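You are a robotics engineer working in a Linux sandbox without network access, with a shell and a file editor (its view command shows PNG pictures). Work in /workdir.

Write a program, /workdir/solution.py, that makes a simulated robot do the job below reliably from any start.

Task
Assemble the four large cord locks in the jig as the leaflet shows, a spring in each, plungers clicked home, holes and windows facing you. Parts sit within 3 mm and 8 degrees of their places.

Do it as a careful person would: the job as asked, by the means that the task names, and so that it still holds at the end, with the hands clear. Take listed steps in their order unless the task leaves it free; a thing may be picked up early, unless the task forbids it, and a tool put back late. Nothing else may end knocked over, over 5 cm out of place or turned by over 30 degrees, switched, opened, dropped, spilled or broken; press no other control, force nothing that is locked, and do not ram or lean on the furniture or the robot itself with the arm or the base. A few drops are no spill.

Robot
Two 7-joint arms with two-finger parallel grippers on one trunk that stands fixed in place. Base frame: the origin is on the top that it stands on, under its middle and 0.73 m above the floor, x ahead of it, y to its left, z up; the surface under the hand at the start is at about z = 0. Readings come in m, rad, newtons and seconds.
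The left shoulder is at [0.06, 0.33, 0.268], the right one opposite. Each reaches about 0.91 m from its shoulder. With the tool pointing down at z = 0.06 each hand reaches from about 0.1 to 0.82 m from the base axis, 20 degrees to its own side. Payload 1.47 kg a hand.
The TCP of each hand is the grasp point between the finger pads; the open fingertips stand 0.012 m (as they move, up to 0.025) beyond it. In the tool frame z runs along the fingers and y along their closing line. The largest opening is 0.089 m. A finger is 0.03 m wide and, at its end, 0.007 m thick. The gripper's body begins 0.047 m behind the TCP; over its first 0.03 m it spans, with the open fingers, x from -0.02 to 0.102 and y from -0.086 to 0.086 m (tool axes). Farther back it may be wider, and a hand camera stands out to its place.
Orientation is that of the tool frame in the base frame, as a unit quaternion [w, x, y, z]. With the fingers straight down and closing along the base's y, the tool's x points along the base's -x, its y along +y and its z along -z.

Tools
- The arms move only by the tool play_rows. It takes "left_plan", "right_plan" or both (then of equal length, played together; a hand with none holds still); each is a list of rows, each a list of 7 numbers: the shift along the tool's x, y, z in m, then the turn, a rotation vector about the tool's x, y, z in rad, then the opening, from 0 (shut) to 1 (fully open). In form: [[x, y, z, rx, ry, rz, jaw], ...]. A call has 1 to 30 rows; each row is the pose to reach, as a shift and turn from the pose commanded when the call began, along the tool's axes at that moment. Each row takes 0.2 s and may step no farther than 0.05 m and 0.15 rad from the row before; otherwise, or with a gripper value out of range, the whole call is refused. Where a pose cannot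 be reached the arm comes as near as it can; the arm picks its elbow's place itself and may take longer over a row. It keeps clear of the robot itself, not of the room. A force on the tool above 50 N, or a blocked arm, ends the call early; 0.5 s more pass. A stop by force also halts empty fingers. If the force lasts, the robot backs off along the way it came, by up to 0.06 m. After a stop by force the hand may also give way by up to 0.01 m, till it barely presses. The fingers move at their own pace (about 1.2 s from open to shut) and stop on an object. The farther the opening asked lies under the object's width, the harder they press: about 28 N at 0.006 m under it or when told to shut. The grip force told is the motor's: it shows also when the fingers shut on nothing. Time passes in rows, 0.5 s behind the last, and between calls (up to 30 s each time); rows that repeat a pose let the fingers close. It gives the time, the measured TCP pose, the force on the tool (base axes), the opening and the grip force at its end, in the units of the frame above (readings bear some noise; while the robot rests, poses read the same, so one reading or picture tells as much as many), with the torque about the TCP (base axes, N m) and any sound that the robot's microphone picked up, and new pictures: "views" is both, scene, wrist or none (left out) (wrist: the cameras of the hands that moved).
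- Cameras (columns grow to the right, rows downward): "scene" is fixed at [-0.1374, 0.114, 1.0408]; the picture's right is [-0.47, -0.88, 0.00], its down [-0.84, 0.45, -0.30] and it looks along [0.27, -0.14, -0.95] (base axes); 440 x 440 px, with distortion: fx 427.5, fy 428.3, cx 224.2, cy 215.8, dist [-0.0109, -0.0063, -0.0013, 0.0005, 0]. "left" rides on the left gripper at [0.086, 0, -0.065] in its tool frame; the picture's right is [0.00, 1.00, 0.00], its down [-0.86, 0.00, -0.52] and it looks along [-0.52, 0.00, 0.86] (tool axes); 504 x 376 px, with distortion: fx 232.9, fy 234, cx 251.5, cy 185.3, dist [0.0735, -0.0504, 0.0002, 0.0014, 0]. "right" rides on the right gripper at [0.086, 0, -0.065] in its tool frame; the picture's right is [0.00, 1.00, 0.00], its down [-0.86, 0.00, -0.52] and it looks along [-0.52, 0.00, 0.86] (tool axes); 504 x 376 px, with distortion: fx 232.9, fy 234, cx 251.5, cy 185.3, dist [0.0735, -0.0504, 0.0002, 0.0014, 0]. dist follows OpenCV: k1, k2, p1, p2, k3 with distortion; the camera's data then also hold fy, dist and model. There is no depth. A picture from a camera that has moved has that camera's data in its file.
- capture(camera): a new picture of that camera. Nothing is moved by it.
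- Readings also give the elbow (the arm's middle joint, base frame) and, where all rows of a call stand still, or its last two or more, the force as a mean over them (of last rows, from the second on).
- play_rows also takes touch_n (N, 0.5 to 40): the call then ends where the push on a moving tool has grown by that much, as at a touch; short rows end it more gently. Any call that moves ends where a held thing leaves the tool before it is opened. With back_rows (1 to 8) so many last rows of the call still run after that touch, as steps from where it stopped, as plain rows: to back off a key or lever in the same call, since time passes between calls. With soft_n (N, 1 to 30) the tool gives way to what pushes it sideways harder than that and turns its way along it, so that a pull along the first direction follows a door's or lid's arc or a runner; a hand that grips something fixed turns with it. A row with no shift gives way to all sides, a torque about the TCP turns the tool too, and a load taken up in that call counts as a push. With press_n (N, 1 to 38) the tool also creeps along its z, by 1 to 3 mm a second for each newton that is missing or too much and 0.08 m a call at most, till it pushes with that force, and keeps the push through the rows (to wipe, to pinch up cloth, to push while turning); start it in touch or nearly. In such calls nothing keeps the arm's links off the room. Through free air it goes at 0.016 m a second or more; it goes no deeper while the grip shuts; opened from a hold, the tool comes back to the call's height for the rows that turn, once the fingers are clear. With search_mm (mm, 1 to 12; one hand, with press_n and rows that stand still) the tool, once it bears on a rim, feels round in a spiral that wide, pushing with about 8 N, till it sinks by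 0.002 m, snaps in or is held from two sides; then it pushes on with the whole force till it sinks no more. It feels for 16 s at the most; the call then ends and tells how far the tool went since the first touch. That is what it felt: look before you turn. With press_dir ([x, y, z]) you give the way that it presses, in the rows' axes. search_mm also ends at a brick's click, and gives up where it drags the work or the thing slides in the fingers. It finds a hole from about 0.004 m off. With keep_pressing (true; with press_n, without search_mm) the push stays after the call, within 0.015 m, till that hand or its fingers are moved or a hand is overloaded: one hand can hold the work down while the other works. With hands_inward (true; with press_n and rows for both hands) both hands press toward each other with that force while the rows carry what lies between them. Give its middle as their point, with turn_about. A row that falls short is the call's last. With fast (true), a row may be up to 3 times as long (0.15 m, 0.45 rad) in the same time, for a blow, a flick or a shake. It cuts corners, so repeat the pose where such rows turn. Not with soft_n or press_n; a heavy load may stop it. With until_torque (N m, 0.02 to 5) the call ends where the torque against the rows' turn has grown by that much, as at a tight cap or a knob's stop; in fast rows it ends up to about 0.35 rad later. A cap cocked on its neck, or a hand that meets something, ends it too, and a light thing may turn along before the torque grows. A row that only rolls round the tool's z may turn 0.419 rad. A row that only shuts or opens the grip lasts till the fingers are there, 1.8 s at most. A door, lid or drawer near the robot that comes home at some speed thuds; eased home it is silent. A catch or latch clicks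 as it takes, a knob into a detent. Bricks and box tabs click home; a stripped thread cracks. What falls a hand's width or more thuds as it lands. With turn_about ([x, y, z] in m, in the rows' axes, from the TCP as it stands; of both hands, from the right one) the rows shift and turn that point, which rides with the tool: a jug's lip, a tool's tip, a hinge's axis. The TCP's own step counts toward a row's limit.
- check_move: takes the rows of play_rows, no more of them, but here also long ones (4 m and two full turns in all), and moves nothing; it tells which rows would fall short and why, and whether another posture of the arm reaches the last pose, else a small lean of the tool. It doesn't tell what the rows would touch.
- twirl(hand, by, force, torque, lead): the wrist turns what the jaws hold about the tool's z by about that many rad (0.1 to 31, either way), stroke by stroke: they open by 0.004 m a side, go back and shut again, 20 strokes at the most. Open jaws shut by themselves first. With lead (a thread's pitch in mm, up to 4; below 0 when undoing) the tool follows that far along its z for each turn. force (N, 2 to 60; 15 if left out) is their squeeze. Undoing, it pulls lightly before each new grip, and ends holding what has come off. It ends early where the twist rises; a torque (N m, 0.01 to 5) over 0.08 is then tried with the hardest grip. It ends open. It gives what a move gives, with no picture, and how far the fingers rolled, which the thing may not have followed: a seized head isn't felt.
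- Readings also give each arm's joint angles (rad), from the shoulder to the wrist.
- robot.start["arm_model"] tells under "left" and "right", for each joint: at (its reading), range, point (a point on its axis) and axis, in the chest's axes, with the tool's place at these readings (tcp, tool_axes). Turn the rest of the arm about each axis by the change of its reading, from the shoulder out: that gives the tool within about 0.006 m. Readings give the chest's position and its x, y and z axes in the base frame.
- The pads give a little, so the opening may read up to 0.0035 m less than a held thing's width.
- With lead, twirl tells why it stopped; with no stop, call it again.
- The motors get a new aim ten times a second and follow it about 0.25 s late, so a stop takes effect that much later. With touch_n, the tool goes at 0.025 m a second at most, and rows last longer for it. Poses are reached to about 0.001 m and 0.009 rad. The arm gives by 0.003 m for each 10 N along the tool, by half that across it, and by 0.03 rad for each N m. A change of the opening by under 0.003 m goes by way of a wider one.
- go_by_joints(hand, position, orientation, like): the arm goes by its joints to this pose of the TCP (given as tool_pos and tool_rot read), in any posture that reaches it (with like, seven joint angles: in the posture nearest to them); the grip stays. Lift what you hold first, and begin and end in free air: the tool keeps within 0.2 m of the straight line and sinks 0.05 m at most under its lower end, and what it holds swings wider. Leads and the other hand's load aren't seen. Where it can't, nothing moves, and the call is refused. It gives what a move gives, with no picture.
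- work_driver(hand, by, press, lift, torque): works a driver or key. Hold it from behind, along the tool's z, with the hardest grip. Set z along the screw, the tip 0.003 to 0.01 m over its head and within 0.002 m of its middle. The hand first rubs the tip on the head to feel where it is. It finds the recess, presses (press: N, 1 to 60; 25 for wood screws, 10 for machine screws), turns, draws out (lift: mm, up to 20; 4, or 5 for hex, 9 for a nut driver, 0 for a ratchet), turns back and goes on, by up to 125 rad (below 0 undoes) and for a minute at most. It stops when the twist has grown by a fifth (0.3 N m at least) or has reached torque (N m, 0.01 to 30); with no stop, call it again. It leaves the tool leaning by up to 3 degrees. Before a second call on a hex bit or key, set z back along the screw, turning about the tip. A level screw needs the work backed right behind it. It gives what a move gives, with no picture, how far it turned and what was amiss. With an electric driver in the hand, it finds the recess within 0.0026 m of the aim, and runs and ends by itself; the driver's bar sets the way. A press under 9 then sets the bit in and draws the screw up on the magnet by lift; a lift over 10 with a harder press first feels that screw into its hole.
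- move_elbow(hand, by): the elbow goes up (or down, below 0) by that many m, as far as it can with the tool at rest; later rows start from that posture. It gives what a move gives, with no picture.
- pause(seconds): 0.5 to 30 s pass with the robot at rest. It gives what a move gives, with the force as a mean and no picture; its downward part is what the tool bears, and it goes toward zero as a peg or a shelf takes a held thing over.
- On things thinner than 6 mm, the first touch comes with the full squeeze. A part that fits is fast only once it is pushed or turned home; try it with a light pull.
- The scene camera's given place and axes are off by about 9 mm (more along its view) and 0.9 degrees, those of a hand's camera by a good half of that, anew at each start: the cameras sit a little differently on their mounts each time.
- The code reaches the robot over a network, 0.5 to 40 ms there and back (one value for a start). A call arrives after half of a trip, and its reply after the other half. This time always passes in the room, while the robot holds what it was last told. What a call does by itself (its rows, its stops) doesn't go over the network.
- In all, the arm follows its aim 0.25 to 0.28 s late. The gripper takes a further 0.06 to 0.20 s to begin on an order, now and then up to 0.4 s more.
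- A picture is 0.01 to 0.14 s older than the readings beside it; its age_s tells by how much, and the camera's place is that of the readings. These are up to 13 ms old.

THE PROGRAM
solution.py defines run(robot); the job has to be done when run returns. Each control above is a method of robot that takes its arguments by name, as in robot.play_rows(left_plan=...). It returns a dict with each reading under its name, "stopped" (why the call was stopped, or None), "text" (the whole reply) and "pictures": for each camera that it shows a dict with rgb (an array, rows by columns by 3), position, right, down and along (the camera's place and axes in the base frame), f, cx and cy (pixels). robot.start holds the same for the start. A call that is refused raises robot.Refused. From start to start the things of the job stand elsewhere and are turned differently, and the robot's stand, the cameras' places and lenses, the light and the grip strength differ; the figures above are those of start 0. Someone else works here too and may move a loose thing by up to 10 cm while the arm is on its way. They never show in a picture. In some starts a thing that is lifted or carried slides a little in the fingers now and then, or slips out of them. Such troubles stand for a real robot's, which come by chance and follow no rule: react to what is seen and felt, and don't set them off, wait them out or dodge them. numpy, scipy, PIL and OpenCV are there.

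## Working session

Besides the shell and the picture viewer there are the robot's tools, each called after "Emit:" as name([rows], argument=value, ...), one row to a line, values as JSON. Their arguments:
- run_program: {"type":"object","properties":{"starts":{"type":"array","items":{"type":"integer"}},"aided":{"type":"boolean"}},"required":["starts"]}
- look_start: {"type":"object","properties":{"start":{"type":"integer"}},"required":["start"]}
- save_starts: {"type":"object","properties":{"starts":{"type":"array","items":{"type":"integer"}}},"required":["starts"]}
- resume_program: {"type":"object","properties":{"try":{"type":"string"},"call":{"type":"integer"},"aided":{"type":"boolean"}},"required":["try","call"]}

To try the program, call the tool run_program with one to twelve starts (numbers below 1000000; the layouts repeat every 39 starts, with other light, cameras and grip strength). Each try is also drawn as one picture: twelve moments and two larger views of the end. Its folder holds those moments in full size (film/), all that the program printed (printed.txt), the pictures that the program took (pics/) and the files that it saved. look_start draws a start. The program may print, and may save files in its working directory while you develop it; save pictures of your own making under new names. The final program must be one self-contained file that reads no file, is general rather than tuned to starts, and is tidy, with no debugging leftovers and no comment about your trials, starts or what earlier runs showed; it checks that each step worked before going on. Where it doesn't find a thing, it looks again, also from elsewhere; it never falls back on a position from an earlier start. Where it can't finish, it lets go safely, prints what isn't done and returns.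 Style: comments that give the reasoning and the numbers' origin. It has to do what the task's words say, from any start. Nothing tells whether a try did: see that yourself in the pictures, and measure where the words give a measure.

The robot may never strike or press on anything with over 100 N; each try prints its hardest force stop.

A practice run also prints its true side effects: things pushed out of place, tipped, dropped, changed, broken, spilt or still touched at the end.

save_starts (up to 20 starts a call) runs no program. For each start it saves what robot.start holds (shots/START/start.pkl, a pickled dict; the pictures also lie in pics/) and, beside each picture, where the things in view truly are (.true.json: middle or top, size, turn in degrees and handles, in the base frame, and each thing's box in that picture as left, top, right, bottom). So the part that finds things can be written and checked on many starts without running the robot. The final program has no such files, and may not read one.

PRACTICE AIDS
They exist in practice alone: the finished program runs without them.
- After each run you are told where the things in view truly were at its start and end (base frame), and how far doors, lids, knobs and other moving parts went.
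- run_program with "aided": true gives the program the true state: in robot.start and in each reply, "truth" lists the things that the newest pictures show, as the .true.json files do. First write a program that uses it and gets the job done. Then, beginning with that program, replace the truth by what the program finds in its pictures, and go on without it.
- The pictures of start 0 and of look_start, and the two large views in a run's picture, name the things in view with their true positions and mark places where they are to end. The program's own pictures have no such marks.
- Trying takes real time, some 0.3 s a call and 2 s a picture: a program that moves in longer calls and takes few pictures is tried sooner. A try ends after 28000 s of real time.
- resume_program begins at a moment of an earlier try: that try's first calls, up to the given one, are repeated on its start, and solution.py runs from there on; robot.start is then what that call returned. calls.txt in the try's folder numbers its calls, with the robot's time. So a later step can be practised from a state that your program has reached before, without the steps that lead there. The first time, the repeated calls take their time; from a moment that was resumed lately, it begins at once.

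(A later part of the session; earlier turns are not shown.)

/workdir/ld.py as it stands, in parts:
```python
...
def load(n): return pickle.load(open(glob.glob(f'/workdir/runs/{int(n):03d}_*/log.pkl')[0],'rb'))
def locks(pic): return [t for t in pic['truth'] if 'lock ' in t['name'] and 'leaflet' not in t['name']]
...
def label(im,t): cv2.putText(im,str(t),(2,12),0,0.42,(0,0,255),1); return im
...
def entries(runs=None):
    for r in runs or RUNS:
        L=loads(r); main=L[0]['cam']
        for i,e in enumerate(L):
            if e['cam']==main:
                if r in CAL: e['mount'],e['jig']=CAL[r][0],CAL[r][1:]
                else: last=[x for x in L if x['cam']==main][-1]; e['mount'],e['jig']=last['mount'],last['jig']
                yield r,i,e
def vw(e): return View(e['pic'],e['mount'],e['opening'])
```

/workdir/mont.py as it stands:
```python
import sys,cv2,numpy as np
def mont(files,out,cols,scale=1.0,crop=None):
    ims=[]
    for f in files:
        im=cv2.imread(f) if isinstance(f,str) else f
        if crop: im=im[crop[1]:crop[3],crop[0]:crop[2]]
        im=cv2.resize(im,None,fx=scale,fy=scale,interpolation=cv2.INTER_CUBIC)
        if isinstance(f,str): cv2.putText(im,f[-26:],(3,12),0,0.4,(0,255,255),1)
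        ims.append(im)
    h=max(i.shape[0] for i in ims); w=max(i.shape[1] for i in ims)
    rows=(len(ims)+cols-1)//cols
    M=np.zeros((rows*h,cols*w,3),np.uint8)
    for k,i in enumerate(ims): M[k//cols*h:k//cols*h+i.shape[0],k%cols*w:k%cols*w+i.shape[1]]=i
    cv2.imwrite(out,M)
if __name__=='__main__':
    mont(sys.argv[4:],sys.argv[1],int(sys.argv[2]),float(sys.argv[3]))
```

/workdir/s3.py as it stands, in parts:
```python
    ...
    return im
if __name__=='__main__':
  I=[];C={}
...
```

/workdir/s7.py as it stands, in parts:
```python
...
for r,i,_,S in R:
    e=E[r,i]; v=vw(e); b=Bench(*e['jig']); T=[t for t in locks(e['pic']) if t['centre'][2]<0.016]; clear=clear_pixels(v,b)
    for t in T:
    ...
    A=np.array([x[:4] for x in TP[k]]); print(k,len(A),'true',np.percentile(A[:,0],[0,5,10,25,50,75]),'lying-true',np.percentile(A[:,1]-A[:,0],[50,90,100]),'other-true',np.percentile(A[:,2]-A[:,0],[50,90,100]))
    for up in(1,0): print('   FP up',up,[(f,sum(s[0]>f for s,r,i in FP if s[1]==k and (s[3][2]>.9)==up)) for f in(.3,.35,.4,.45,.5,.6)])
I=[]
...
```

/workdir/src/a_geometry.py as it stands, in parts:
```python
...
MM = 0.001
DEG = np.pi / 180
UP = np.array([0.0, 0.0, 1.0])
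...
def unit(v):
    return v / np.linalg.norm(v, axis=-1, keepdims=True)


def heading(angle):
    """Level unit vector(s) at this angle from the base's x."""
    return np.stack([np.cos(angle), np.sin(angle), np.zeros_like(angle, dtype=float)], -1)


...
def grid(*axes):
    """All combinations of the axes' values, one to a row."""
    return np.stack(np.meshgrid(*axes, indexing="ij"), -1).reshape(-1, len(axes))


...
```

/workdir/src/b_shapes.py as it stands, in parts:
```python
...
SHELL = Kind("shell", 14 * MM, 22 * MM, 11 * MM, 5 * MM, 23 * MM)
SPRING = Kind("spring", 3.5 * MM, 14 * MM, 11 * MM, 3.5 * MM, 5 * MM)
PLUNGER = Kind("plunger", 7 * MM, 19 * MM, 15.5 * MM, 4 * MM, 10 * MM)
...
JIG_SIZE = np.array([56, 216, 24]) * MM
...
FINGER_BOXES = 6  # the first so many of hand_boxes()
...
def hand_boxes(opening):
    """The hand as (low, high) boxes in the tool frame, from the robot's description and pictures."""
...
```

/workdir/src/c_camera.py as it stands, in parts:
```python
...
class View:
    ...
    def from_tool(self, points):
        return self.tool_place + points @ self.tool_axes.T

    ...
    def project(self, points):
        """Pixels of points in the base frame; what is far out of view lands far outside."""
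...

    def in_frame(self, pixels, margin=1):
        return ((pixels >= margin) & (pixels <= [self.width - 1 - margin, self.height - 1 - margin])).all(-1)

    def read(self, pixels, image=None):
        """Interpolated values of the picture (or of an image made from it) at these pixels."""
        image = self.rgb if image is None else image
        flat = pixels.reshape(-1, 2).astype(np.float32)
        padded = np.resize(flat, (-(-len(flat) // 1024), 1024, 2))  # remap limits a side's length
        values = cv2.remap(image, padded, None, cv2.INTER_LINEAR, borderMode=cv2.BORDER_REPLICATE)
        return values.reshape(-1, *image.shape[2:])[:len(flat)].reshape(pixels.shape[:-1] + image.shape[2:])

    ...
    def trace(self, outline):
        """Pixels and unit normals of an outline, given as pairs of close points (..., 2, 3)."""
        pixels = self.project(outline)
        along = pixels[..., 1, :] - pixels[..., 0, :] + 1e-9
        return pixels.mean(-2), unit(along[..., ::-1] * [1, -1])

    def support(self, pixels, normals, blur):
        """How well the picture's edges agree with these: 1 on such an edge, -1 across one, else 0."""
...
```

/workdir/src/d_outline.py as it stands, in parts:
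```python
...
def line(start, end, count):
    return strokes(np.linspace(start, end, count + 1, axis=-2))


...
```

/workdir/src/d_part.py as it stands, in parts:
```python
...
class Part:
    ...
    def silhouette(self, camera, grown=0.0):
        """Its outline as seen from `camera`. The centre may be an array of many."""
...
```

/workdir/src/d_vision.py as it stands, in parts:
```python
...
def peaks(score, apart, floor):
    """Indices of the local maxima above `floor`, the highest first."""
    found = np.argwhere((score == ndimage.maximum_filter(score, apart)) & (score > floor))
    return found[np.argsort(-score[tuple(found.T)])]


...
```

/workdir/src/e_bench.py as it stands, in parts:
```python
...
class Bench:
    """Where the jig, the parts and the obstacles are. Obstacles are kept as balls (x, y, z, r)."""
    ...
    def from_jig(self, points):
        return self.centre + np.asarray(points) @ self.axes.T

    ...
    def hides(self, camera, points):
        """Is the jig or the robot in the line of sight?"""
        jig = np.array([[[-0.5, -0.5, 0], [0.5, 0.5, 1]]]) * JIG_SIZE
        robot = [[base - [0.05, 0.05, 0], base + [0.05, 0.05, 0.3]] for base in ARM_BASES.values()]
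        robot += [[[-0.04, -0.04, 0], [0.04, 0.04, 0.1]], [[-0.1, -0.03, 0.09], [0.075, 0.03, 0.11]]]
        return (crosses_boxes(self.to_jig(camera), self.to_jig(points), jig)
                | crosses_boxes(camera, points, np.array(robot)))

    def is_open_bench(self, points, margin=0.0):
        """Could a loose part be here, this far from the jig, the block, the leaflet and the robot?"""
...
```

View /workdir/v/a.png

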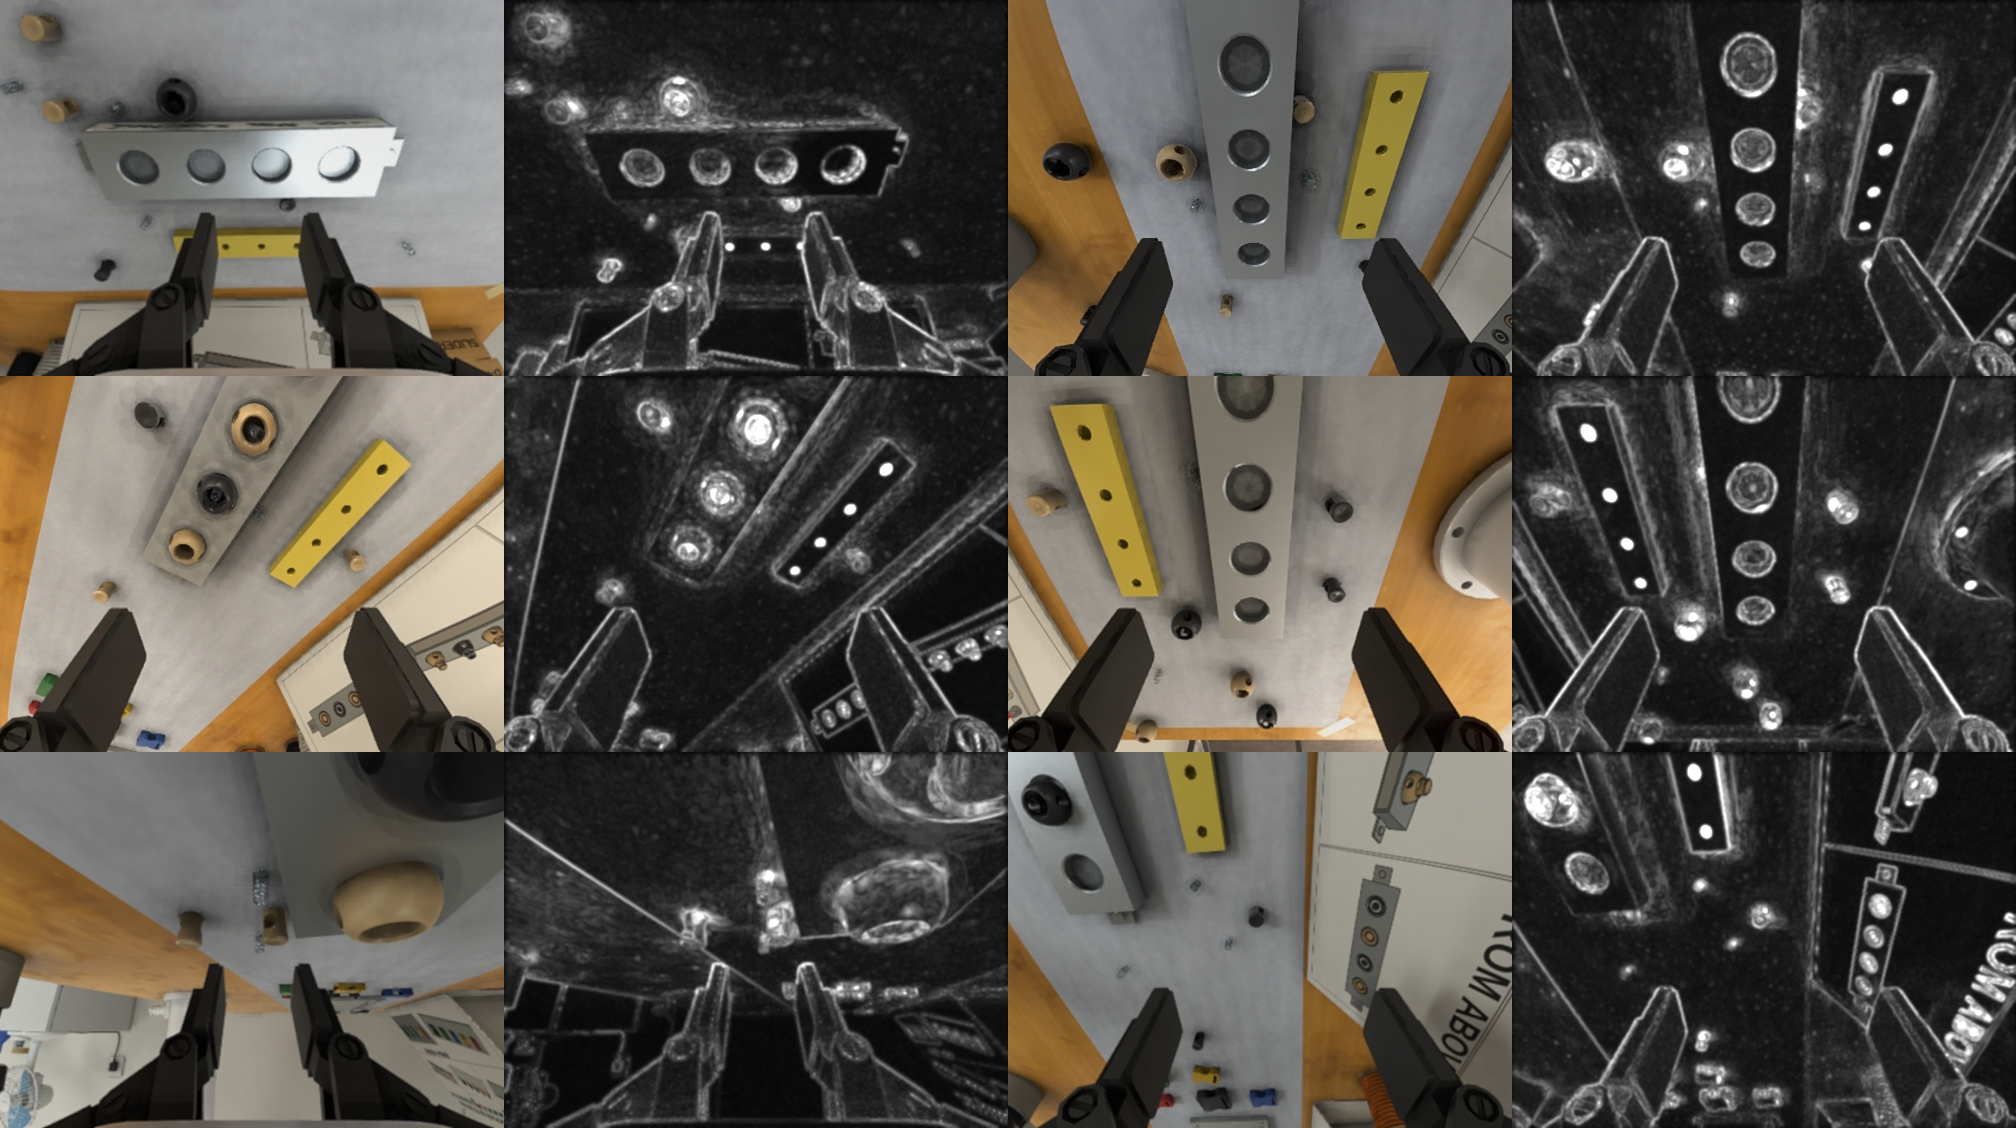

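```bash
cd /workdir && cat > src/e_see.py <<'EOF'


# ---------------------------------------------------------------- seeing parts

def oddness(view, scale):
    """How much each pixel differs from its neighbours 3 to 9 mm away in the direction where it differs least.

    Plain ground, soft shadows and straight edges all go on unchanged in some direction; small things do not.
    `scale` is in pixels a metre.
    """
    columns, rows = np.meshgrid(np.arange(view.width, dtype=np.float32), np.arange(view.height, dtype=np.float32))
    sharp, soft = (cv2.GaussianBlur(view.logs, (0, 0), blur) for blur in (0.6, 0.9))
    least = np.inf
    for right, down, _ in heading(np.arange(16) * np.pi / 8).tolist():
        others = (cv2.remap(soft, columns + far * right * scale, rows + far * down * scale, cv2.INTER_LINEAR,
                            borderMode=cv2.BORDER_REPLICATE) for far in (3 * MM, 6 * MM, 9 * MM))
        least = np.minimum(least, sum(cv2.absdiff(sharp, other) for other in others) @ np.full(3, 1 / 9, np.float32))
    return np.sqrt(cv2.GaussianBlur(least, (0, 0), 0.8))


class Scene:
    """A hand camera's view of the bench, prepared for finding the loose parts in it."""

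    def __init__(self, view, bench):
        self.view, self.bench = view, bench
        pixels = grid(np.arange(view.height), np.arange(view.width))[:, ::-1].reshape(view.height, view.width, 2)
        drop = np.maximum(-view.rays(pixels)[..., 2], 0.05)
        self.scale = (view.focal[0] * drop / (view.place[2] - 7 * MM)).astype(np.float32)
        self.odd = oddness(view, self.scale)
        self.clear = np.ones_like(self.odd)  # 0 where the fingers or the top of the jig would hide a loose part
        solids = [view.from_tool(grid(*box.T)) for box in hand_boxes(view.opening)[:FINGER_BOXES]]
        slices = np.linspace(-0.5, 0.5, 9)  # in slices, because the lens bends long edges
        solids += [bench.from_jig(grid([-0.5, 0.5], pair, [1]) * JIG_SIZE) for pair in zip(slices, slices[1:])]
        for corners in solids:
            if ((corners - view.place) @ view.axes[:, 2] > 0.01).all():
                cv2.fillConvexPoly(self.clear, cv2.convexHull(view.project(corners).round().astype(np.int32)), 0)
        self.clear = cv2.erode(self.clear, np.ones((5, 5)), borderValue=0)

    def mean(self, values, pixels, least=1e-3):
        """The mean over the pixels that are not hidden, of which there should be the share `least`."""
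        shown = self.view.read(pixels, self.clear)
        return (values * shown).mean(-1) / np.maximum(shown.mean(-1), least)

    def ring(self, part, grown):
        return self.view.project(part.silhouette(self.view.place, grown).mean(-2))

    def level(self, part, grown, least=1e-3):
        pixels = self.ring(part, grown)
        return self.mean(self.view.read(pixels, self.odd), pixels, least)

    def fit(self, part):
        """How well the part explains the picture, at each of its centres: 0 is not at all, 1 is perfectly."""
        view = self.view
        if part.kind is not SPRING:
            pixels, normals = view.trace(part.silhouette(view.place))
            return self.mean(view.support(pixels, normals, 1.4), pixels, 0.7)
        # A spring has no clean edge: it is a busy patch on plain ground.
        pixel = np.linalg.norm(view.place - part.centre, axis=-1).mean() / view.focal[0]
        inside = 0.7 * self.level(part, -0.7 * MM, 0.7) + 0.3 * self.level(part, -2.3 * MM, 0.7)
        return 2 * (inside - self.level(part, 0.7 * MM + 2 * pixel)) / (inside + 0.05)

    def slide(self, part, through, reach, step):
        """Where near the line of sight through a point the part fits best at its height: (fit, part)."""
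        camera = self.view.place
        sight = unit(through - camera)
        side, span = unit(np.cross(sight, UP) + 1e-9), np.arange(-reach, reach + step / 2, step)
        rays = through - camera + grid(span, span) @ [side, np.cross(sight, side)]
        centres = camera + rays * (part.centre[2] - camera[2]) / np.minimum(rays[:, 2:], -1e-6)
        scores = self.fit(replace(part, centre=centres))
        return scores.max(), replace(part, centre=centres[np.argmax(scores)])

    def best(self, kind, point):
        """The place and attitude near `point` in which a part of this kind fits best."""
        pixel = np.linalg.norm(point - self.view.place) / self.view.focal[0]
        rests = [Part(kind, None, kind.height / 2 * UP)]
        if kind is not SHELL:
            rests += [Part(kind, None, kind.radius * UP, heading(yaw)) for yaw in np.arange(0, 180, 30) * DEG]
        fits = []
        for rest in rests:
            reach = kind.height / 2
            _, part = self.slide(rest, point, reach, max(2 * pixel, reach / 8))
            fits.append(self.slide(part, part.centre, 1.4 * pixel, 0.7 * pixel))
        return fits

    def candidates(self):
        """Points of the open bench, at a part's height, where something stands out."""
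        view = self.view
        shown = lambda blur: cv2.GaussianBlur(self.odd * self.clear, (0, 0), blur) / (cv2.GaussianBlur(self.clear, (0, 0), blur) + 0.01)
        near = np.clip(np.log2(self.scale / 900) / 1.5, 0, 1)
        standing = (1 - near) * (shown(2.5) - shown(10)) + near * (shown(7) - shown(25))
        found = peaks(standing * self.clear, 11, STAND)
        rays = view.rays(found[:, ::-1])
        points = view.place + rays * (7 * MM - view.place[2]) / np.minimum(rays[:, 2:], -1e-6)
        good = (np.linalg.norm(points - view.place, axis=1) < 0.32) & (unit(rays)[:, 2] < -0.3)
        good &= self.bench.is_open_bench(points, -3 * MM)
        return points[good], standing[tuple(found.T)][good]


STAND = 0.025
EOF
python - <<'EOF'
s=open('/workdir/src/c_camera.py').read()
s=s.replace('''    def in_frame(self, pixels''','''    def rays(self, pixels):
        """Directions in which these pixels look, to within a few pixels: the lens is taken as ideal."""
        flat = (pixels - self.centre) / self.focal
        return np.concatenate([flat, np.ones_like(flat[..., :1])], -1) @ self.axes.T

    def in_frame(self, pixels''')
open('/workdir/src/c_camera.py','w').write(s)
EOF
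cat > s6.py <<'EOF'
from ld import *
import time,multiprocessing as mp
cv2.setNumThreads(1)
K={'shell':SHELL,'spring':SPRING,'plunger':PLUNGER}
def job(a):
    r,i,e=a; v=vw(e); b=Bench(*e['jig']); t=time.time(); S=Scene(v,b); P,W=S.candidates(); T=[t for t in locks(e['pic']) if t['centre'][2]<0.016]; rows=[]; used=np.zeros(len(P),bool)
    for tt in T:
        c=np.array(tt['centre']); kind=K[tt['name'].split()[-1]]; d=np.linalg.norm(c-v.place)
        dd=np.linalg.norm(np.cross(P-v.place,unit(c-v.place)),axis=1); used|=dd<kind.radius+0.015
        if b.hides(v.place,c[None])[0] or not v.in_frame(v.project(c),15) or d>0.3 or v.place[2]-c[2]<0.32*d or v.read(v.project(c[None]),S.clear)[0]<1: continue
        near=dd<kind.height/2
        rows.append((kind.name,d,W[near].max() if near.any() else 0,dd.min() if len(P) else 1,r,i))
    return rows,[(W[~used]>f).sum() for f in(0.025,0.03,0.04,0.05,0.07)],time.time()-t
E=[(r,i,e) for r,i,e in entries() if not e['held'] and any(k in e['tag'] for k in('locate','somewhere','inspect'))][::int(sys.argv[1])]
with mp.Pool(2) as p: R=p.map(job,E)
rows=sum([x[0] for x in R],[]); print(np.mean([x[1] for x in R],0),np.max([x[1] for x in R],0),np.mean([x[2] for x in R]))
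for k in K:
    for lo,hi in((0,.12),(.12,.2),(.2,.25),(.25,.4)):
        Q=[x for x in rows if x[0]==k and lo<x[1]<=hi]
        print(k,lo,len(Q),np.percentile([x[2] for x in Q],[0,5,10,25,50]),np.percentile([x[3] for x in Q],[50,90,97])*1000)
print([(x[0],x[4][-2:],x[5]) for x in rows if x[2]==0][:20])
EOF
export OMP_NUM_THREADS=1 OPENBLAS_NUM_THREADS=1; time python s6.py 1
```

```text
[42.0892 35.9162 27.3514 20.3649  8.5541] [128 106  70  60  35] 0.40708848076897697
shell 0 40 [0.     0.     0.     0.0568 0.1964] [ 6.5448 11.9625 12.4814]
shell 0.12 23 [0.0686 0.1081 0.1192 0.132  0.1481] [4.3533 6.7736 7.7224]
shell 0.2 47 [0.     0.1179 0.1324 0.1714 0.2041] [ 6.7745  8.8362 10.0545]
shell 0.25 15 [0.0807 0.0858 0.0897 0.1373 0.1976] [ 8.0262 10.5166 10.9017]
spring 0 28 [0.06   0.1135 0.1191 0.1612 0.2063] [3.9973 4.9696 5.109 ]
spring 0.12 47 [0.     0.0746 0.0871 0.1067 0.1704] [2.9293 4.8787 5.7702]
spring 0.2 63 [0.0674 0.1283 0.1449 0.1595 0.1918] [1.8166 4.0979 4.7854]
spring 0.25 44 [0.0728 0.0971 0.114  0.1386 0.1539] [1.9707 3.3997 4.2363]
plunger 0 41 [0.     0.116  0.1389 0.1878 0.2113] [6.6325 8.9996 9.471 ]
plunger 0.12 63 [0.072  0.1027 0.1112 0.1256 0.167 ] [5.6975 6.8478 8.2177]
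plunger 0.2 87 [0.0708 0.0936 0.1098 0.1233 0.1842] [5.7364 7.4451 8.1341]
plunger 0.25 65 [0.     0.1035 0.1185 0.1323 0.1858] [5.538  7.3292 8.6291]
[('shell', '47', 17), ('plunger', '47', 49), ('shell', '61', 8), ('shell', '61', 19), ('shell', '41', 3), ('shell', '41', 9), ('shell', '43', 4), ('shell', '43', 8), ('spring', '55', 1), ('shell', '55', 6), ('shell', '55', 11), ('plunger', '60', 2), ('shell', '60', 8), ('plunger', '60', 60), ('shell', '62', 14)]
real	1m18.571s
user	2m12.676s
sys	0m1.381s
```

```bash
cd /workdir && sed -i 's/^STAND = .*/STAND = 0.045/; s/reach = kind.height \/ 2$/reach = np.hypot(kind.height \/ 2, kind.radius) * 0.9/' src/e_see.py && cat > s6.py <<'EOF'
from ld import *
import time,multiprocessing as mp
cv2.setNumThreads(1)
K={'shell':SHELL,'spring':SPRING,'plunger':PLUNGER}
def job(a):
    r,i,e=a; v=vw(e); b=Bench(*e['jig']); t=time.time(); S=Scene(v,b); P,W=S.candidates(); out=[]
    for p,w in zip(P,W):
        for kind in K.values():
            F=S.best(kind,p)
            for s,part in [F[0]]+([max(F[1:],key=lambda f:f[0])] if F[1:] else []):
                if s>0.3: out.append((s,kind.name,part.centre,part.axis,w))
    return r,i,time.time()-t,out
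E=[(r,i,e) for r,i,e in entries() if not e['held'] and any(k in e['tag'] for k in('locate','somewhere','inspect'))][::int(sys.argv[1])]
with mp.Pool(2) as p: R=p.map(job,E)
pickle.dump(R,open('sight.pkl','wb')); print(len(R),np.mean([x[2] for x in R]),np.mean([len(x[3]) for x in R]))
EOF
export OMP_NUM_THREADS=1 OPENBLAS_NUM_THREADS=1; time python s6.py 2; sed -i 's/clear=clear_pixels(v,b)/clear=Scene(v,b).clear/; s/sum(s\[0\]>f for/sum(int(s[0]>f) for/' s7.py; python s7.py
```

```text
185 4.844201029957952 98.75675675675676
shell 62 true [0.4356 0.5637 0.5842 0.6354 0.7455 0.8278] lying-true [-0.7455 -0.5842 -0.4356] other-true [0.151  0.4406 0.6233]
   FP up 1 [(0.3, 659), (0.35, 283), (0.4, 119), (0.45, 46), (0.5, 21), (0.6, 2)]
   FP up 0 [(0.3, 0), (0.35, 0), (0.4, 0), (0.45, 0), (0.5, 0), (0.6, 0)]
spring 98 true [0.     0.3233 0.6488 0.8879 1.009  1.0694] lying-true [-0.015  0.073  0.937] other-true [-0.6381 -0.3468  0.3845]
   FP up 1 [(0.3, 2690), (0.35, 2567), (0.4, 2292), (0.45, 1904), (0.5, 1509), (0.6, 883)]
   FP up 0 [(0.3, 223), (0.35, 221), (0.4, 219), (0.45, 211), (0.5, 195), (0.6, 139)]
plunger 136 true [0.     0.5205 0.5755 0.6431 0.7179 0.7861] lying-true [-0.1165 -0.0073  0.5769] other-true [0.0913 0.3178 0.8249]
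   FP up 1 [(0.3, 751), (0.35, 419), (0.4, 196), (0.45, 74), (0.5, 24), (0.6, 3)]
   FP up 0 [(0.3, 1305), (0.35, 721), (0.4, 312), (0.45, 96), (0.5, 43), (0.6, 5)]
real	7m34.036s
user	13m46.480s
sys	0m5.010s
```

```bash
cd /workdir && python - <<'EOF'
s=open('src/e_see.py').read()
s=s.replace("good &= self.bench.is_open_bench(points, -3 * MM)","good &= self.bench.is_open_bench(points) & ~self.bench.hides(view.place, points)")
open('src/e_see.py','w').write(s)
EOF
cat > s9.py <<'EOF'
from ld import *
K={'shell':SHELL,'spring':SPRING,'plunger':PLUNGER}
E=[(r,i,e) for r,i,e in entries() if not e['held'] and any(k in e['tag'] for k in('locate','somewhere','inspect'))][::31]
I=[]
for r,i,e in E:
    v=vw(e); b=Bench(*e['jig']); S=Scene(v,b); P,W=S.candidates(); im=(v.rgb*(0.6+0.4*S.clear[...,None])).astype('uint8')[...,::-1].copy()
    for p in v.project(P): cv2.circle(im,tuple(p.astype(int)),5,(0,0,255),1)
    I.append(im)
mont(I[:12],'v/a.png',4)
EOF
python s9.py
```

```text
(no output)
```

View /workdir/v/a.png

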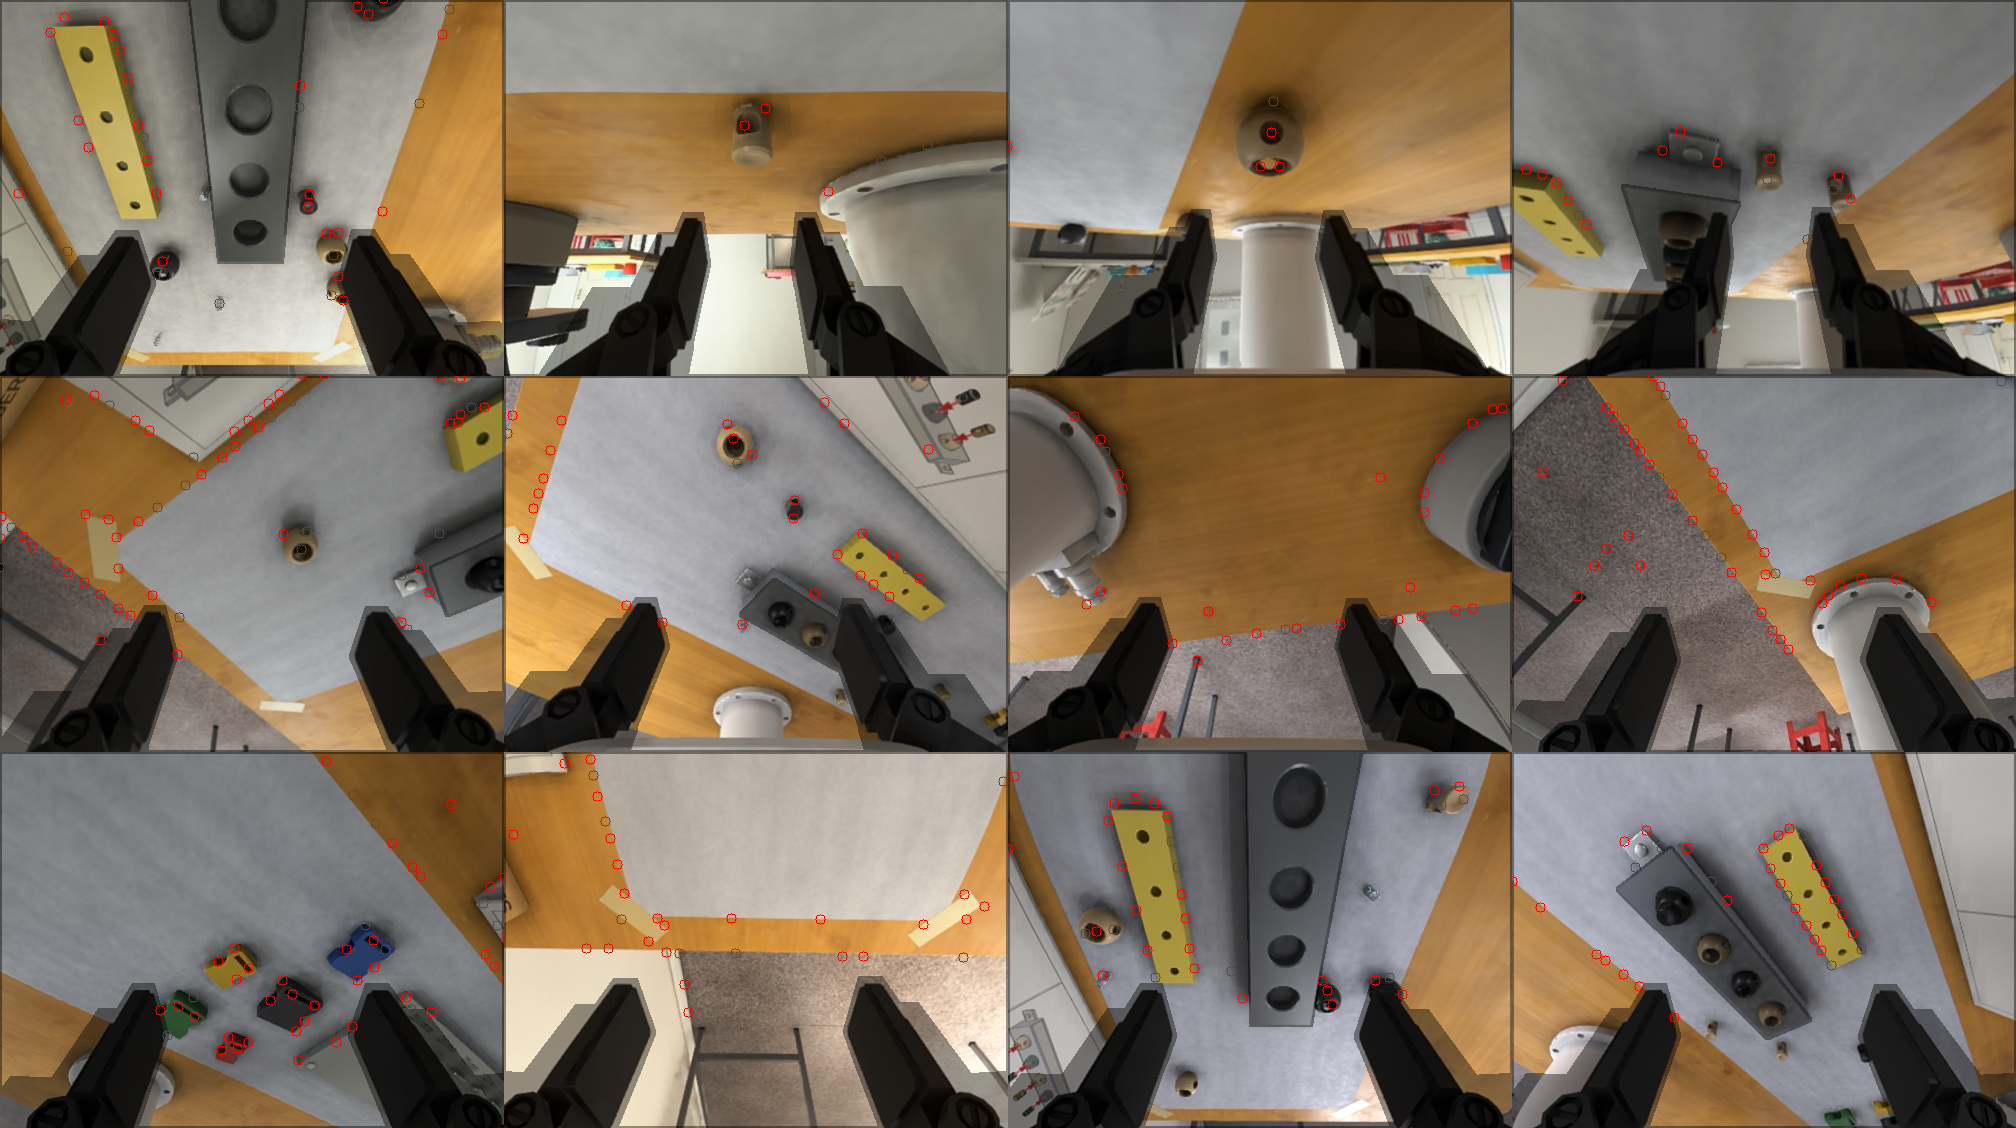

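```bash
cd /workdir && python - <<'EOF'
s=open('src/e_see.py').read()
a=s.index('def oddness('); b=s.index('class Scene:')
s=s[:a]+'''def neighbours(image, scale, step):
    """The image as it is one `step` (m, to the right and down) away; `scale` gives the pixels to a metre."""
    rows, columns = np.indices(scale.shape, np.float32)
    return cv2.remap(image, columns + float(step[0]) * scale, rows + float(step[1]) * scale, cv2.INTER_NEAREST,
                     borderMode=cv2.BORDER_REPLICATE)


def oddness(view, scale):
    """How much each pixel differs from those 3 to 9 mm away, in the direction where it differs least.

    Plain ground, soft shadows and straight edges all go on unchanged in some direction; small things do not.
    """
    sharp, soft = (cv2.GaussianBlur(view.logs, (0, 0), blur) for blur in (0.6, 0.9))
    leeway = cv2.morphologyEx(soft, cv2.MORPH_GRADIENT, np.ones((3, 3))) * LEEWAY  # for pixels right on an edge
    ground, thirds = np.dstack([soft, leeway.mean(-1)]), np.full(3, 1 / 3, np.float32)
    least = np.inf
    for way in heading(np.arange(16) * np.pi / 8):
        others = [neighbours(ground, scale, far * way) for far in (3 * MM, 6 * MM, 9 * MM)]
        least = np.minimum(least, sum(np.maximum(np.abs(sharp - other[..., :3]) @ thirds - other[..., 3], 0) for other in others))
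    return np.sqrt(cv2.GaussianBlur(least / 3, (0, 0), 0.8))


LEEWAY = 0.25


'''+s[b:]
a=s.index('        shown = lambda'); b=s.index('        rays = view.rays(found')
s=s[:a]+'''        near = np.clip(np.log2(self.scale / 900) / 1.5, 0, 1)
        odd = sum(share * cv2.GaussianBlur(self.odd * self.clear, (0, 0), blur) for share, blur in ((1 - near, 2), (near, 6)))
        ridge = np.max([neighbours(odd, self.scale, 12 * MM * way) + neighbours(odd, self.scale, -12 * MM * way)
                        for way in heading(np.arange(12) * np.pi / 12)], axis=0) / 2
        standing = odd - ridge
        found = peaks(standing * self.clear, 11, STAND)
'''+s[b:]
s=s.replace('STAND = 0.045','STAND = 0.02')
open('src/e_see.py','w').write(s)
EOF
cat > s10.py <<'EOF'
from ld import *
import time,multiprocessing as mp
cv2.setNumThreads(1)
K={'shell':SHELL,'spring':SPRING,'plunger':PLUNGER}
def job(a):
    r,i,e=a; v=vw(e); b=Bench(*e['jig']); t=time.time(); S=Scene(v,b); P,W=S.candidates(); T=[t for t in locks(e['pic']) if t['centre'][2]<0.016]; rows=[]; used=np.zeros(len(P),bool)
    for tt in T:
        c=np.array(tt['centre']); kind=K[tt['name'].split()[-1]]; d=np.linalg.norm(c-v.place)
        dd=np.linalg.norm(np.cross(P-v.place,unit(c-v.place)),axis=1); used|=dd<kind.radius+0.015
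        if b.hides(v.place,c[None])[0] or not v.in_frame(v.project(c),15) or d>0.3 or v.place[2]-c[2]<0.32*d or v.read(v.project(c[None]),S.clear)[0]<1: continue
        near=dd<np.hypot(kind.height/2,kind.radius)*0.9
        rows.append((kind.name,d,W[near].max() if near.any() else 0,dd.min() if len(P) else 1,r,i))
    return rows,[(W[~used]>f).sum() for f in(0.02,0.03,0.04,0.05,0.07)],time.time()-t
E=[(r,i,e) for r,i,e in entries() if not e['held'] and any(k in e['tag'] for k in('locate','somewhere','inspect'))][::int(sys.argv[1])]
with mp.Pool(2) as p: R=p.map(job,E)
rows=sum([x[0] for x in R],[]); print(np.mean([x[1] for x in R],0),np.max([x[1] for x in R],0),np.mean([x[2] for x in R]))
for k in K:
    for lo,hi in((0,.12),(.12,.22),(.22,.4)):
        Q=[x for x in rows if x[0]==k and lo<x[1]<=hi]
        print(k,lo,len(Q),np.percentile([x[2] for x in Q],[0,5,10,25,50]),np.percentile([x[3] for x in Q],[50,90,97])*1000)
print([(x[0],x[4][-2:],x[5],round(float(x[2]),3)) for x in rows if x[2]<0.04][:20])
EOF
export OMP_NUM_THREADS=1 OPENBLAS_NUM_THREADS=1; python s10.py 1
```

```text
[45.773  24.0135 13.5703  8.373   3.5216] [151  88  45  31  21] 0.5337647367168117
shell 0 40 [0.1015 0.1179 0.1409 0.177  0.2147] [ 7.2277 10.8381 12.9118]
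shell 0.12 37 [0.0897 0.1354 0.1404 0.1611 0.2053] [5.3074 8.2762 9.083 ]
shell 0.22 48 [0.1048 0.1322 0.1492 0.1943 0.2334] [ 7.9139  9.4681 10.9009]
spring 0 28 [0.0398 0.1004 0.1307 0.1793 0.2424] [3.8442 4.7851 5.2123]
spring 0.12 82 [0.0336 0.0791 0.105  0.1694 0.214 ] [2.1955 4.5235 5.2501]
spring 0.22 72 [0.0614 0.0932 0.1204 0.1659 0.1859] [1.9627 3.8878 4.5588]
plunger 0 41 [0.1652 0.1856 0.2048 0.2352 0.2724] [ 7.6738  9.5487 10.0507]
plunger 0.12 107 [0.0625 0.0892 0.1034 0.1196 0.1635] [5.9136 8.0059 8.86  ]
plunger 0.22 108 [0.0586 0.1082 0.1163 0.1332 0.199 ] [5.7364 7.7836 8.1133]
[('spring', '41', 4, 0.039), ('spring', '41', 48, 0.034), ('spring', '55', 24, 0.04)]
```

```bash
cd /workdir && sed -i 's/^STAND = .*/STAND = 0.05/' src/e_see.py && cat > s6.py <<'EOF'
from ld import *
import time,multiprocessing as mp
cv2.setNumThreads(1)
K={'shell':SHELL,'spring':SPRING,'plunger':PLUNGER}
def job(a):
    r,i,e=a; v=vw(e); b=Bench(*e['jig']); t=time.time(); S=Scene(v,b); P,W=S.candidates(); out=[]
    for p,w in zip(P,W):
        for kind in K.values():
            F=S.best(kind,p)
            for s,part in [F[0]]+([max(F[1:],key=lambda f:f[0])] if F[1:] else []):
                if s>0.35 and not any(o[1]==kind.name and np.linalg.norm(o[2]-part.centre)<0.004 and o[0]>=s and (o[3][2]>.5)==part.upright for o in out): out.append((s,kind.name,part.centre,part.axis,w))
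    return r,i,time.time()-t,out
E=[(r,i,e) for r,i,e in entries() if not e['held'] and any(k in e['tag'] for k in('locate','somewhere','inspect','pick'))][::int(sys.argv[1])]
with mp.Pool(2) as p: R=p.map(job,E)
pickle.dump(R,open('sight.pkl','wb')); print(len(R),np.mean([x[2] for x in R]),np.mean([len(x[3]) for x in R]))
EOF
cat > s11.py <<'EOF'
from ld import *
import multiprocessing as mp
cv2.setNumThreads(1)
R=pickle.load(open('sight.pkl','rb')); E={(r,i):e for r,i,e in entries()}
K={'shell':SHELL,'spring':SPRING,'plunger':PLUNGER}
def job(a):
    r,i,_,L=a; e=E[r,i]; v=vw(e); b=Bench(*e['jig']); S=Scene(v,b); T=[t for t in locks(e['pic']) if t['centre'][2]<0.016]; out=[]
    for s,k,c,ax,w in L:
        kind=K[k]; p=Part(kind,None,c,ax); lab='F'; name=''
        for t in T:
            tc=np.array(t['centre']); d=np.linalg.norm(np.cross(c-v.place,unit(tc-v.place))); tk=K[t['name'].split()[-1]]
            if tk is kind and d<0.0045: lab='T' if p.upright else 'L'; name=str(t.get('id',t['name'])); break
            if d<tk.radius+kind.radius+0.004: lab='O'+tk.name[:2]
        rad=kind.radius
        ins=np.concatenate([v.read(S.ring(p,-g*rad),v.logs) for g in(0.2,0.4,0.6)]); px=S.ring(p,5*MM); o=v.read(px,v.logs)[v.read(px,S.clear)>0.9]
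        if len(o)<3: o=v.read(px,v.logs)
        out.append(dict(r=r,i=i,k=k,c=c,ax=ax,s=s,w=w,lab=lab,d=np.linalg.norm(c-v.place),ins=ins,out=o,lv=[S.level(p,g) for g in(-0.4*rad,-0.7*MM,3*MM,6*MM,10*MM)],shown=v.read(S.ring(p,0),S.clear).mean(),
             mouth=v.support(*v.trace(p.mouth()),1.4).mean() if kind is SHELL else 0,tag=e['tag'],ref=np.median(v.logs[S.clear>0],axis=0)))
    return out
with mp.Pool(2) as p: F=sum(p.map(job,R),[])
pickle.dump(F,open('feat.pkl','wb'))
EOF
export OMP_NUM_THREADS=1 OPENBLAS_NUM_THREADS=1; time python s6.py 1; python s11.py
```

```text
449 2.296600709248226 35.512249443207125
Still running in the background as job /tmp/bash_jobs.1000/8ebf9b1a9057 (pid 3763).
real	8m51.880s
user	16m3.241s
sys	0m17.613s
```

```bash
cd /workdir && sleep 100; cat > s12.py <<'EOF'
from ld import *
F=pickle.load(open('feat.pkl','rb'))
def scat(xs,ys,cols,xr,yr,title):
    im=np.full((420,480,3),255,'uint8')
    for t in np.arange(np.ceil(xr[0]*10),xr[1]*10):
        x=int((t/10-xr[0])/(xr[1]-xr[0])*480); cv2.line(im,(x,0),(x,420),(225,)*3 if t%5 else (170,)*3); 
        if t%2==0: cv2.putText(im,f'{t/10:.1f}',(x-10,415),0,.35,(0,0,0))
    for t in np.arange(np.ceil(yr[0]*10),yr[1]*10):
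        y=int(420-(t/10-yr[0])/(yr[1]-yr[0])*420); cv2.line(im,(0,y),(480,y),(225,)*3 if t%5 else (170,)*3)
        if t%2==0: cv2.putText(im,f'{t/10:.1f}',(0,y),0,.35,(0,0,0))
    for x,y,c in sorted(zip(xs,ys,cols),key=lambda a:a[2][1]): cv2.circle(im,(int(np.clip((x-xr[0])/(xr[1]-xr[0]),0,1)*479),int(419-np.clip((y-yr[0])/(yr[1]-yr[0]),0,1)*419)),2,c,-1)
    return label(im,title)
if __name__=='__main__':
  I=[]
  for k in('shell','plunger','spring'):
    G=[f for f in F if f['k']==k and (f['lab'] in 'TF' or (k=='shell' and f['lab']!='Osh') or (k=='plunger' and f['lab']=='Osp'))]; C=[(0,160,0) if f['lab']=='T' else (0,0,255) if f['lab']=='F' else (255,0,0) for f in G]
    s=[f['s'] for f in G]; lv=np.array([f['lv'] for f in G]); ins=np.array([np.median(f['ins'],axis=0) for f in G]); out=np.array([np.median(f['out'],axis=0) for f in G])
    I.append(scat(s,[f['mouth'] for f in G] if k=='shell' else lv[:,1],C,(0.3,1.4 if k=='spring' else 1),(0,1 if k=='shell' else .7),k+' s / mouth|level'))
    I.append(scat(s,lv[:,2:4].mean(1)/lv[:,:2].mean(1),C,(0.3,1.4 if k=='spring' else 1),(0,1.2),k+' s / far ratio'))
    I.append(scat(ins[:,0]-ins[:,1],ins[:,1]-ins[:,2],C,(-.6,.9),(-.5,1.3),k+' r-g / g-b'))
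    I.append(scat(ins[:,0]-ins[:,2],ins[:,0]-out[:,0],C,(-.5,1.3),(-1.5,.7),k+' r-b / r rel'))
  mont(I,'v/a.png',4)
EOF
python s12.py
```

```text
Traceback (most recent call last):
  File "/workdir/s12.py", line 2, in <module>
    F=pickle.load(open('feat.pkl','rb'))
                  ~~~~^^^^^^^^^^^^^^^^^
FileNotFoundError: [Errno 2] No such file or directory: 'feat.pkl'
```

View /workdir/v/a.png

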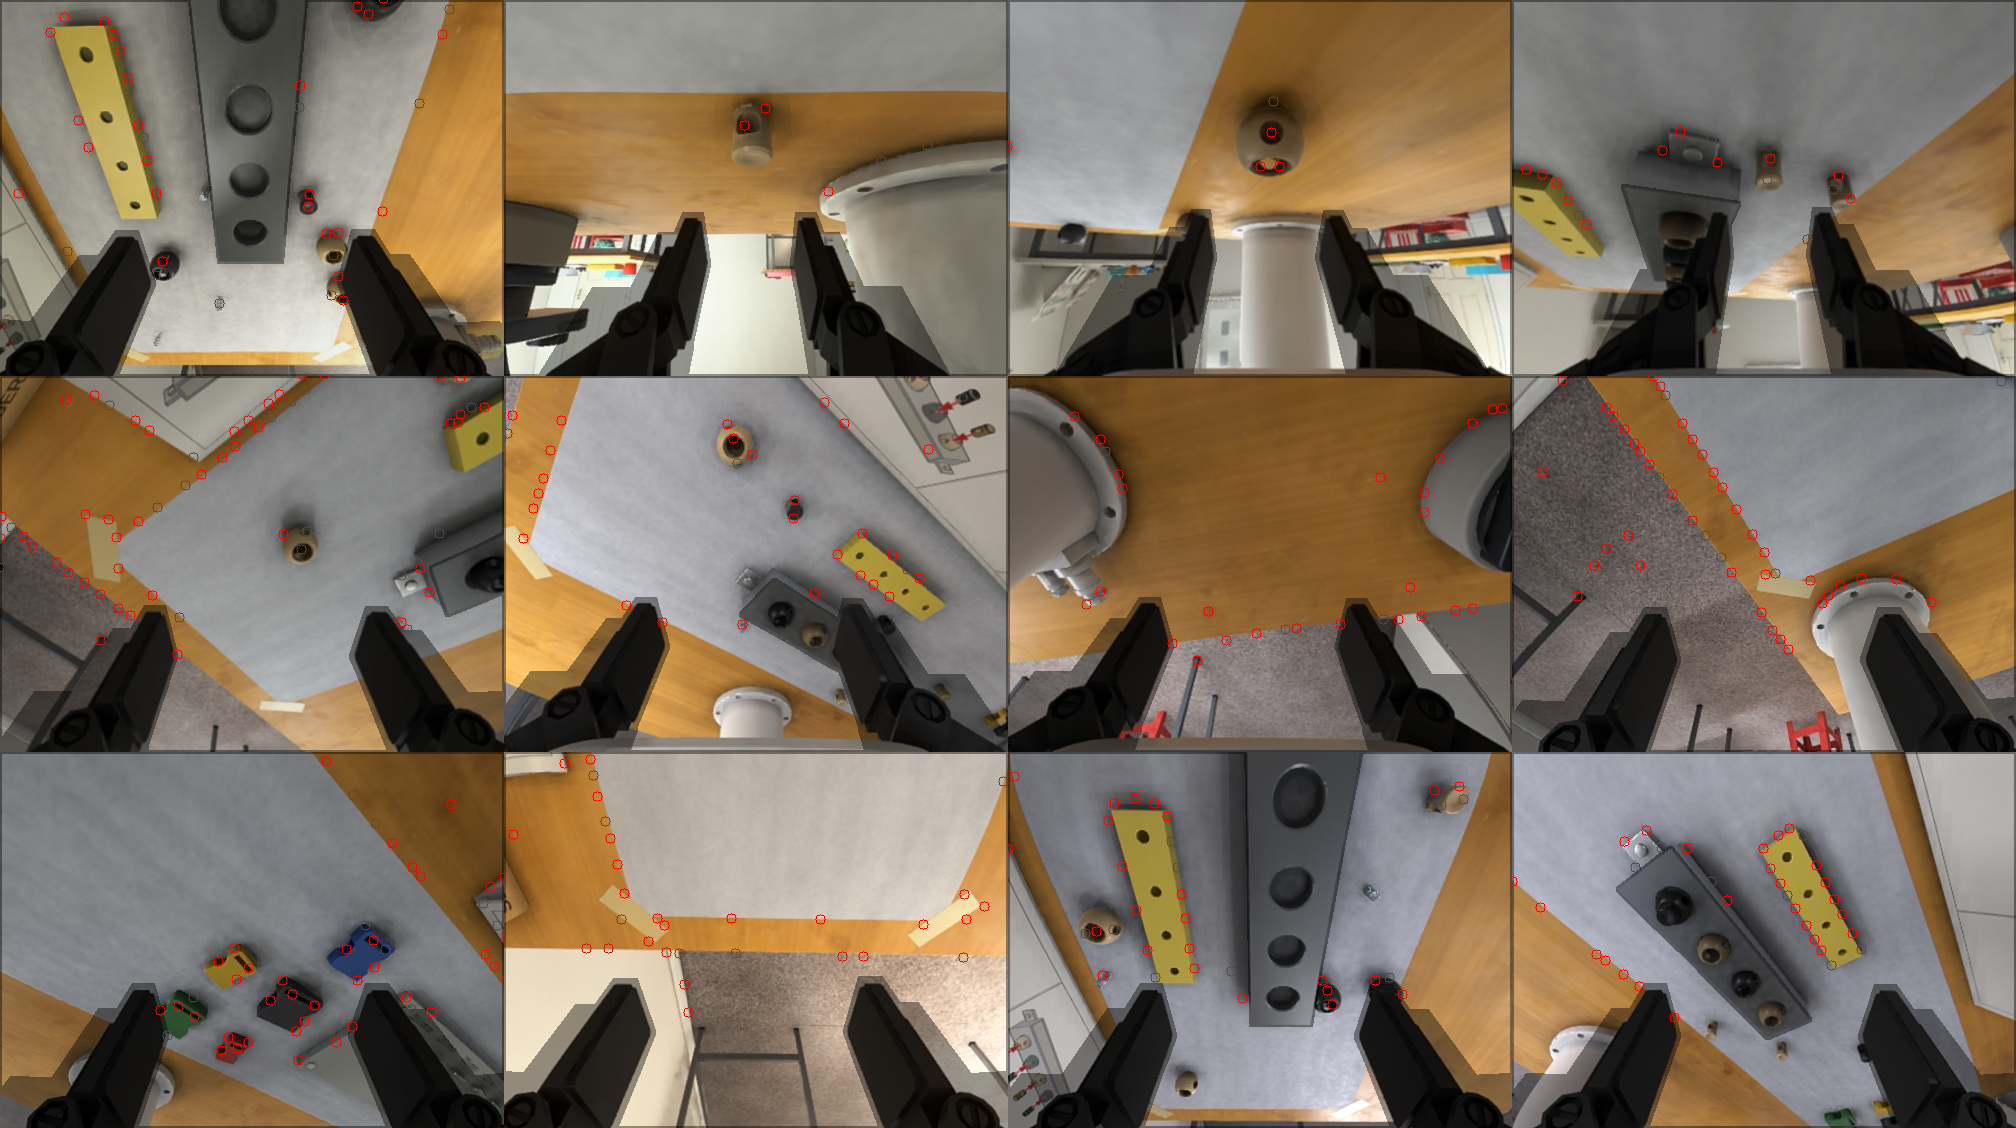

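```bash
cd /workdir && for i in $(seq 50); do [ -f feat.pkl ] && break; sleep 5; done; sleep 3; python s12.py && echo ok
```

```text
ok
```

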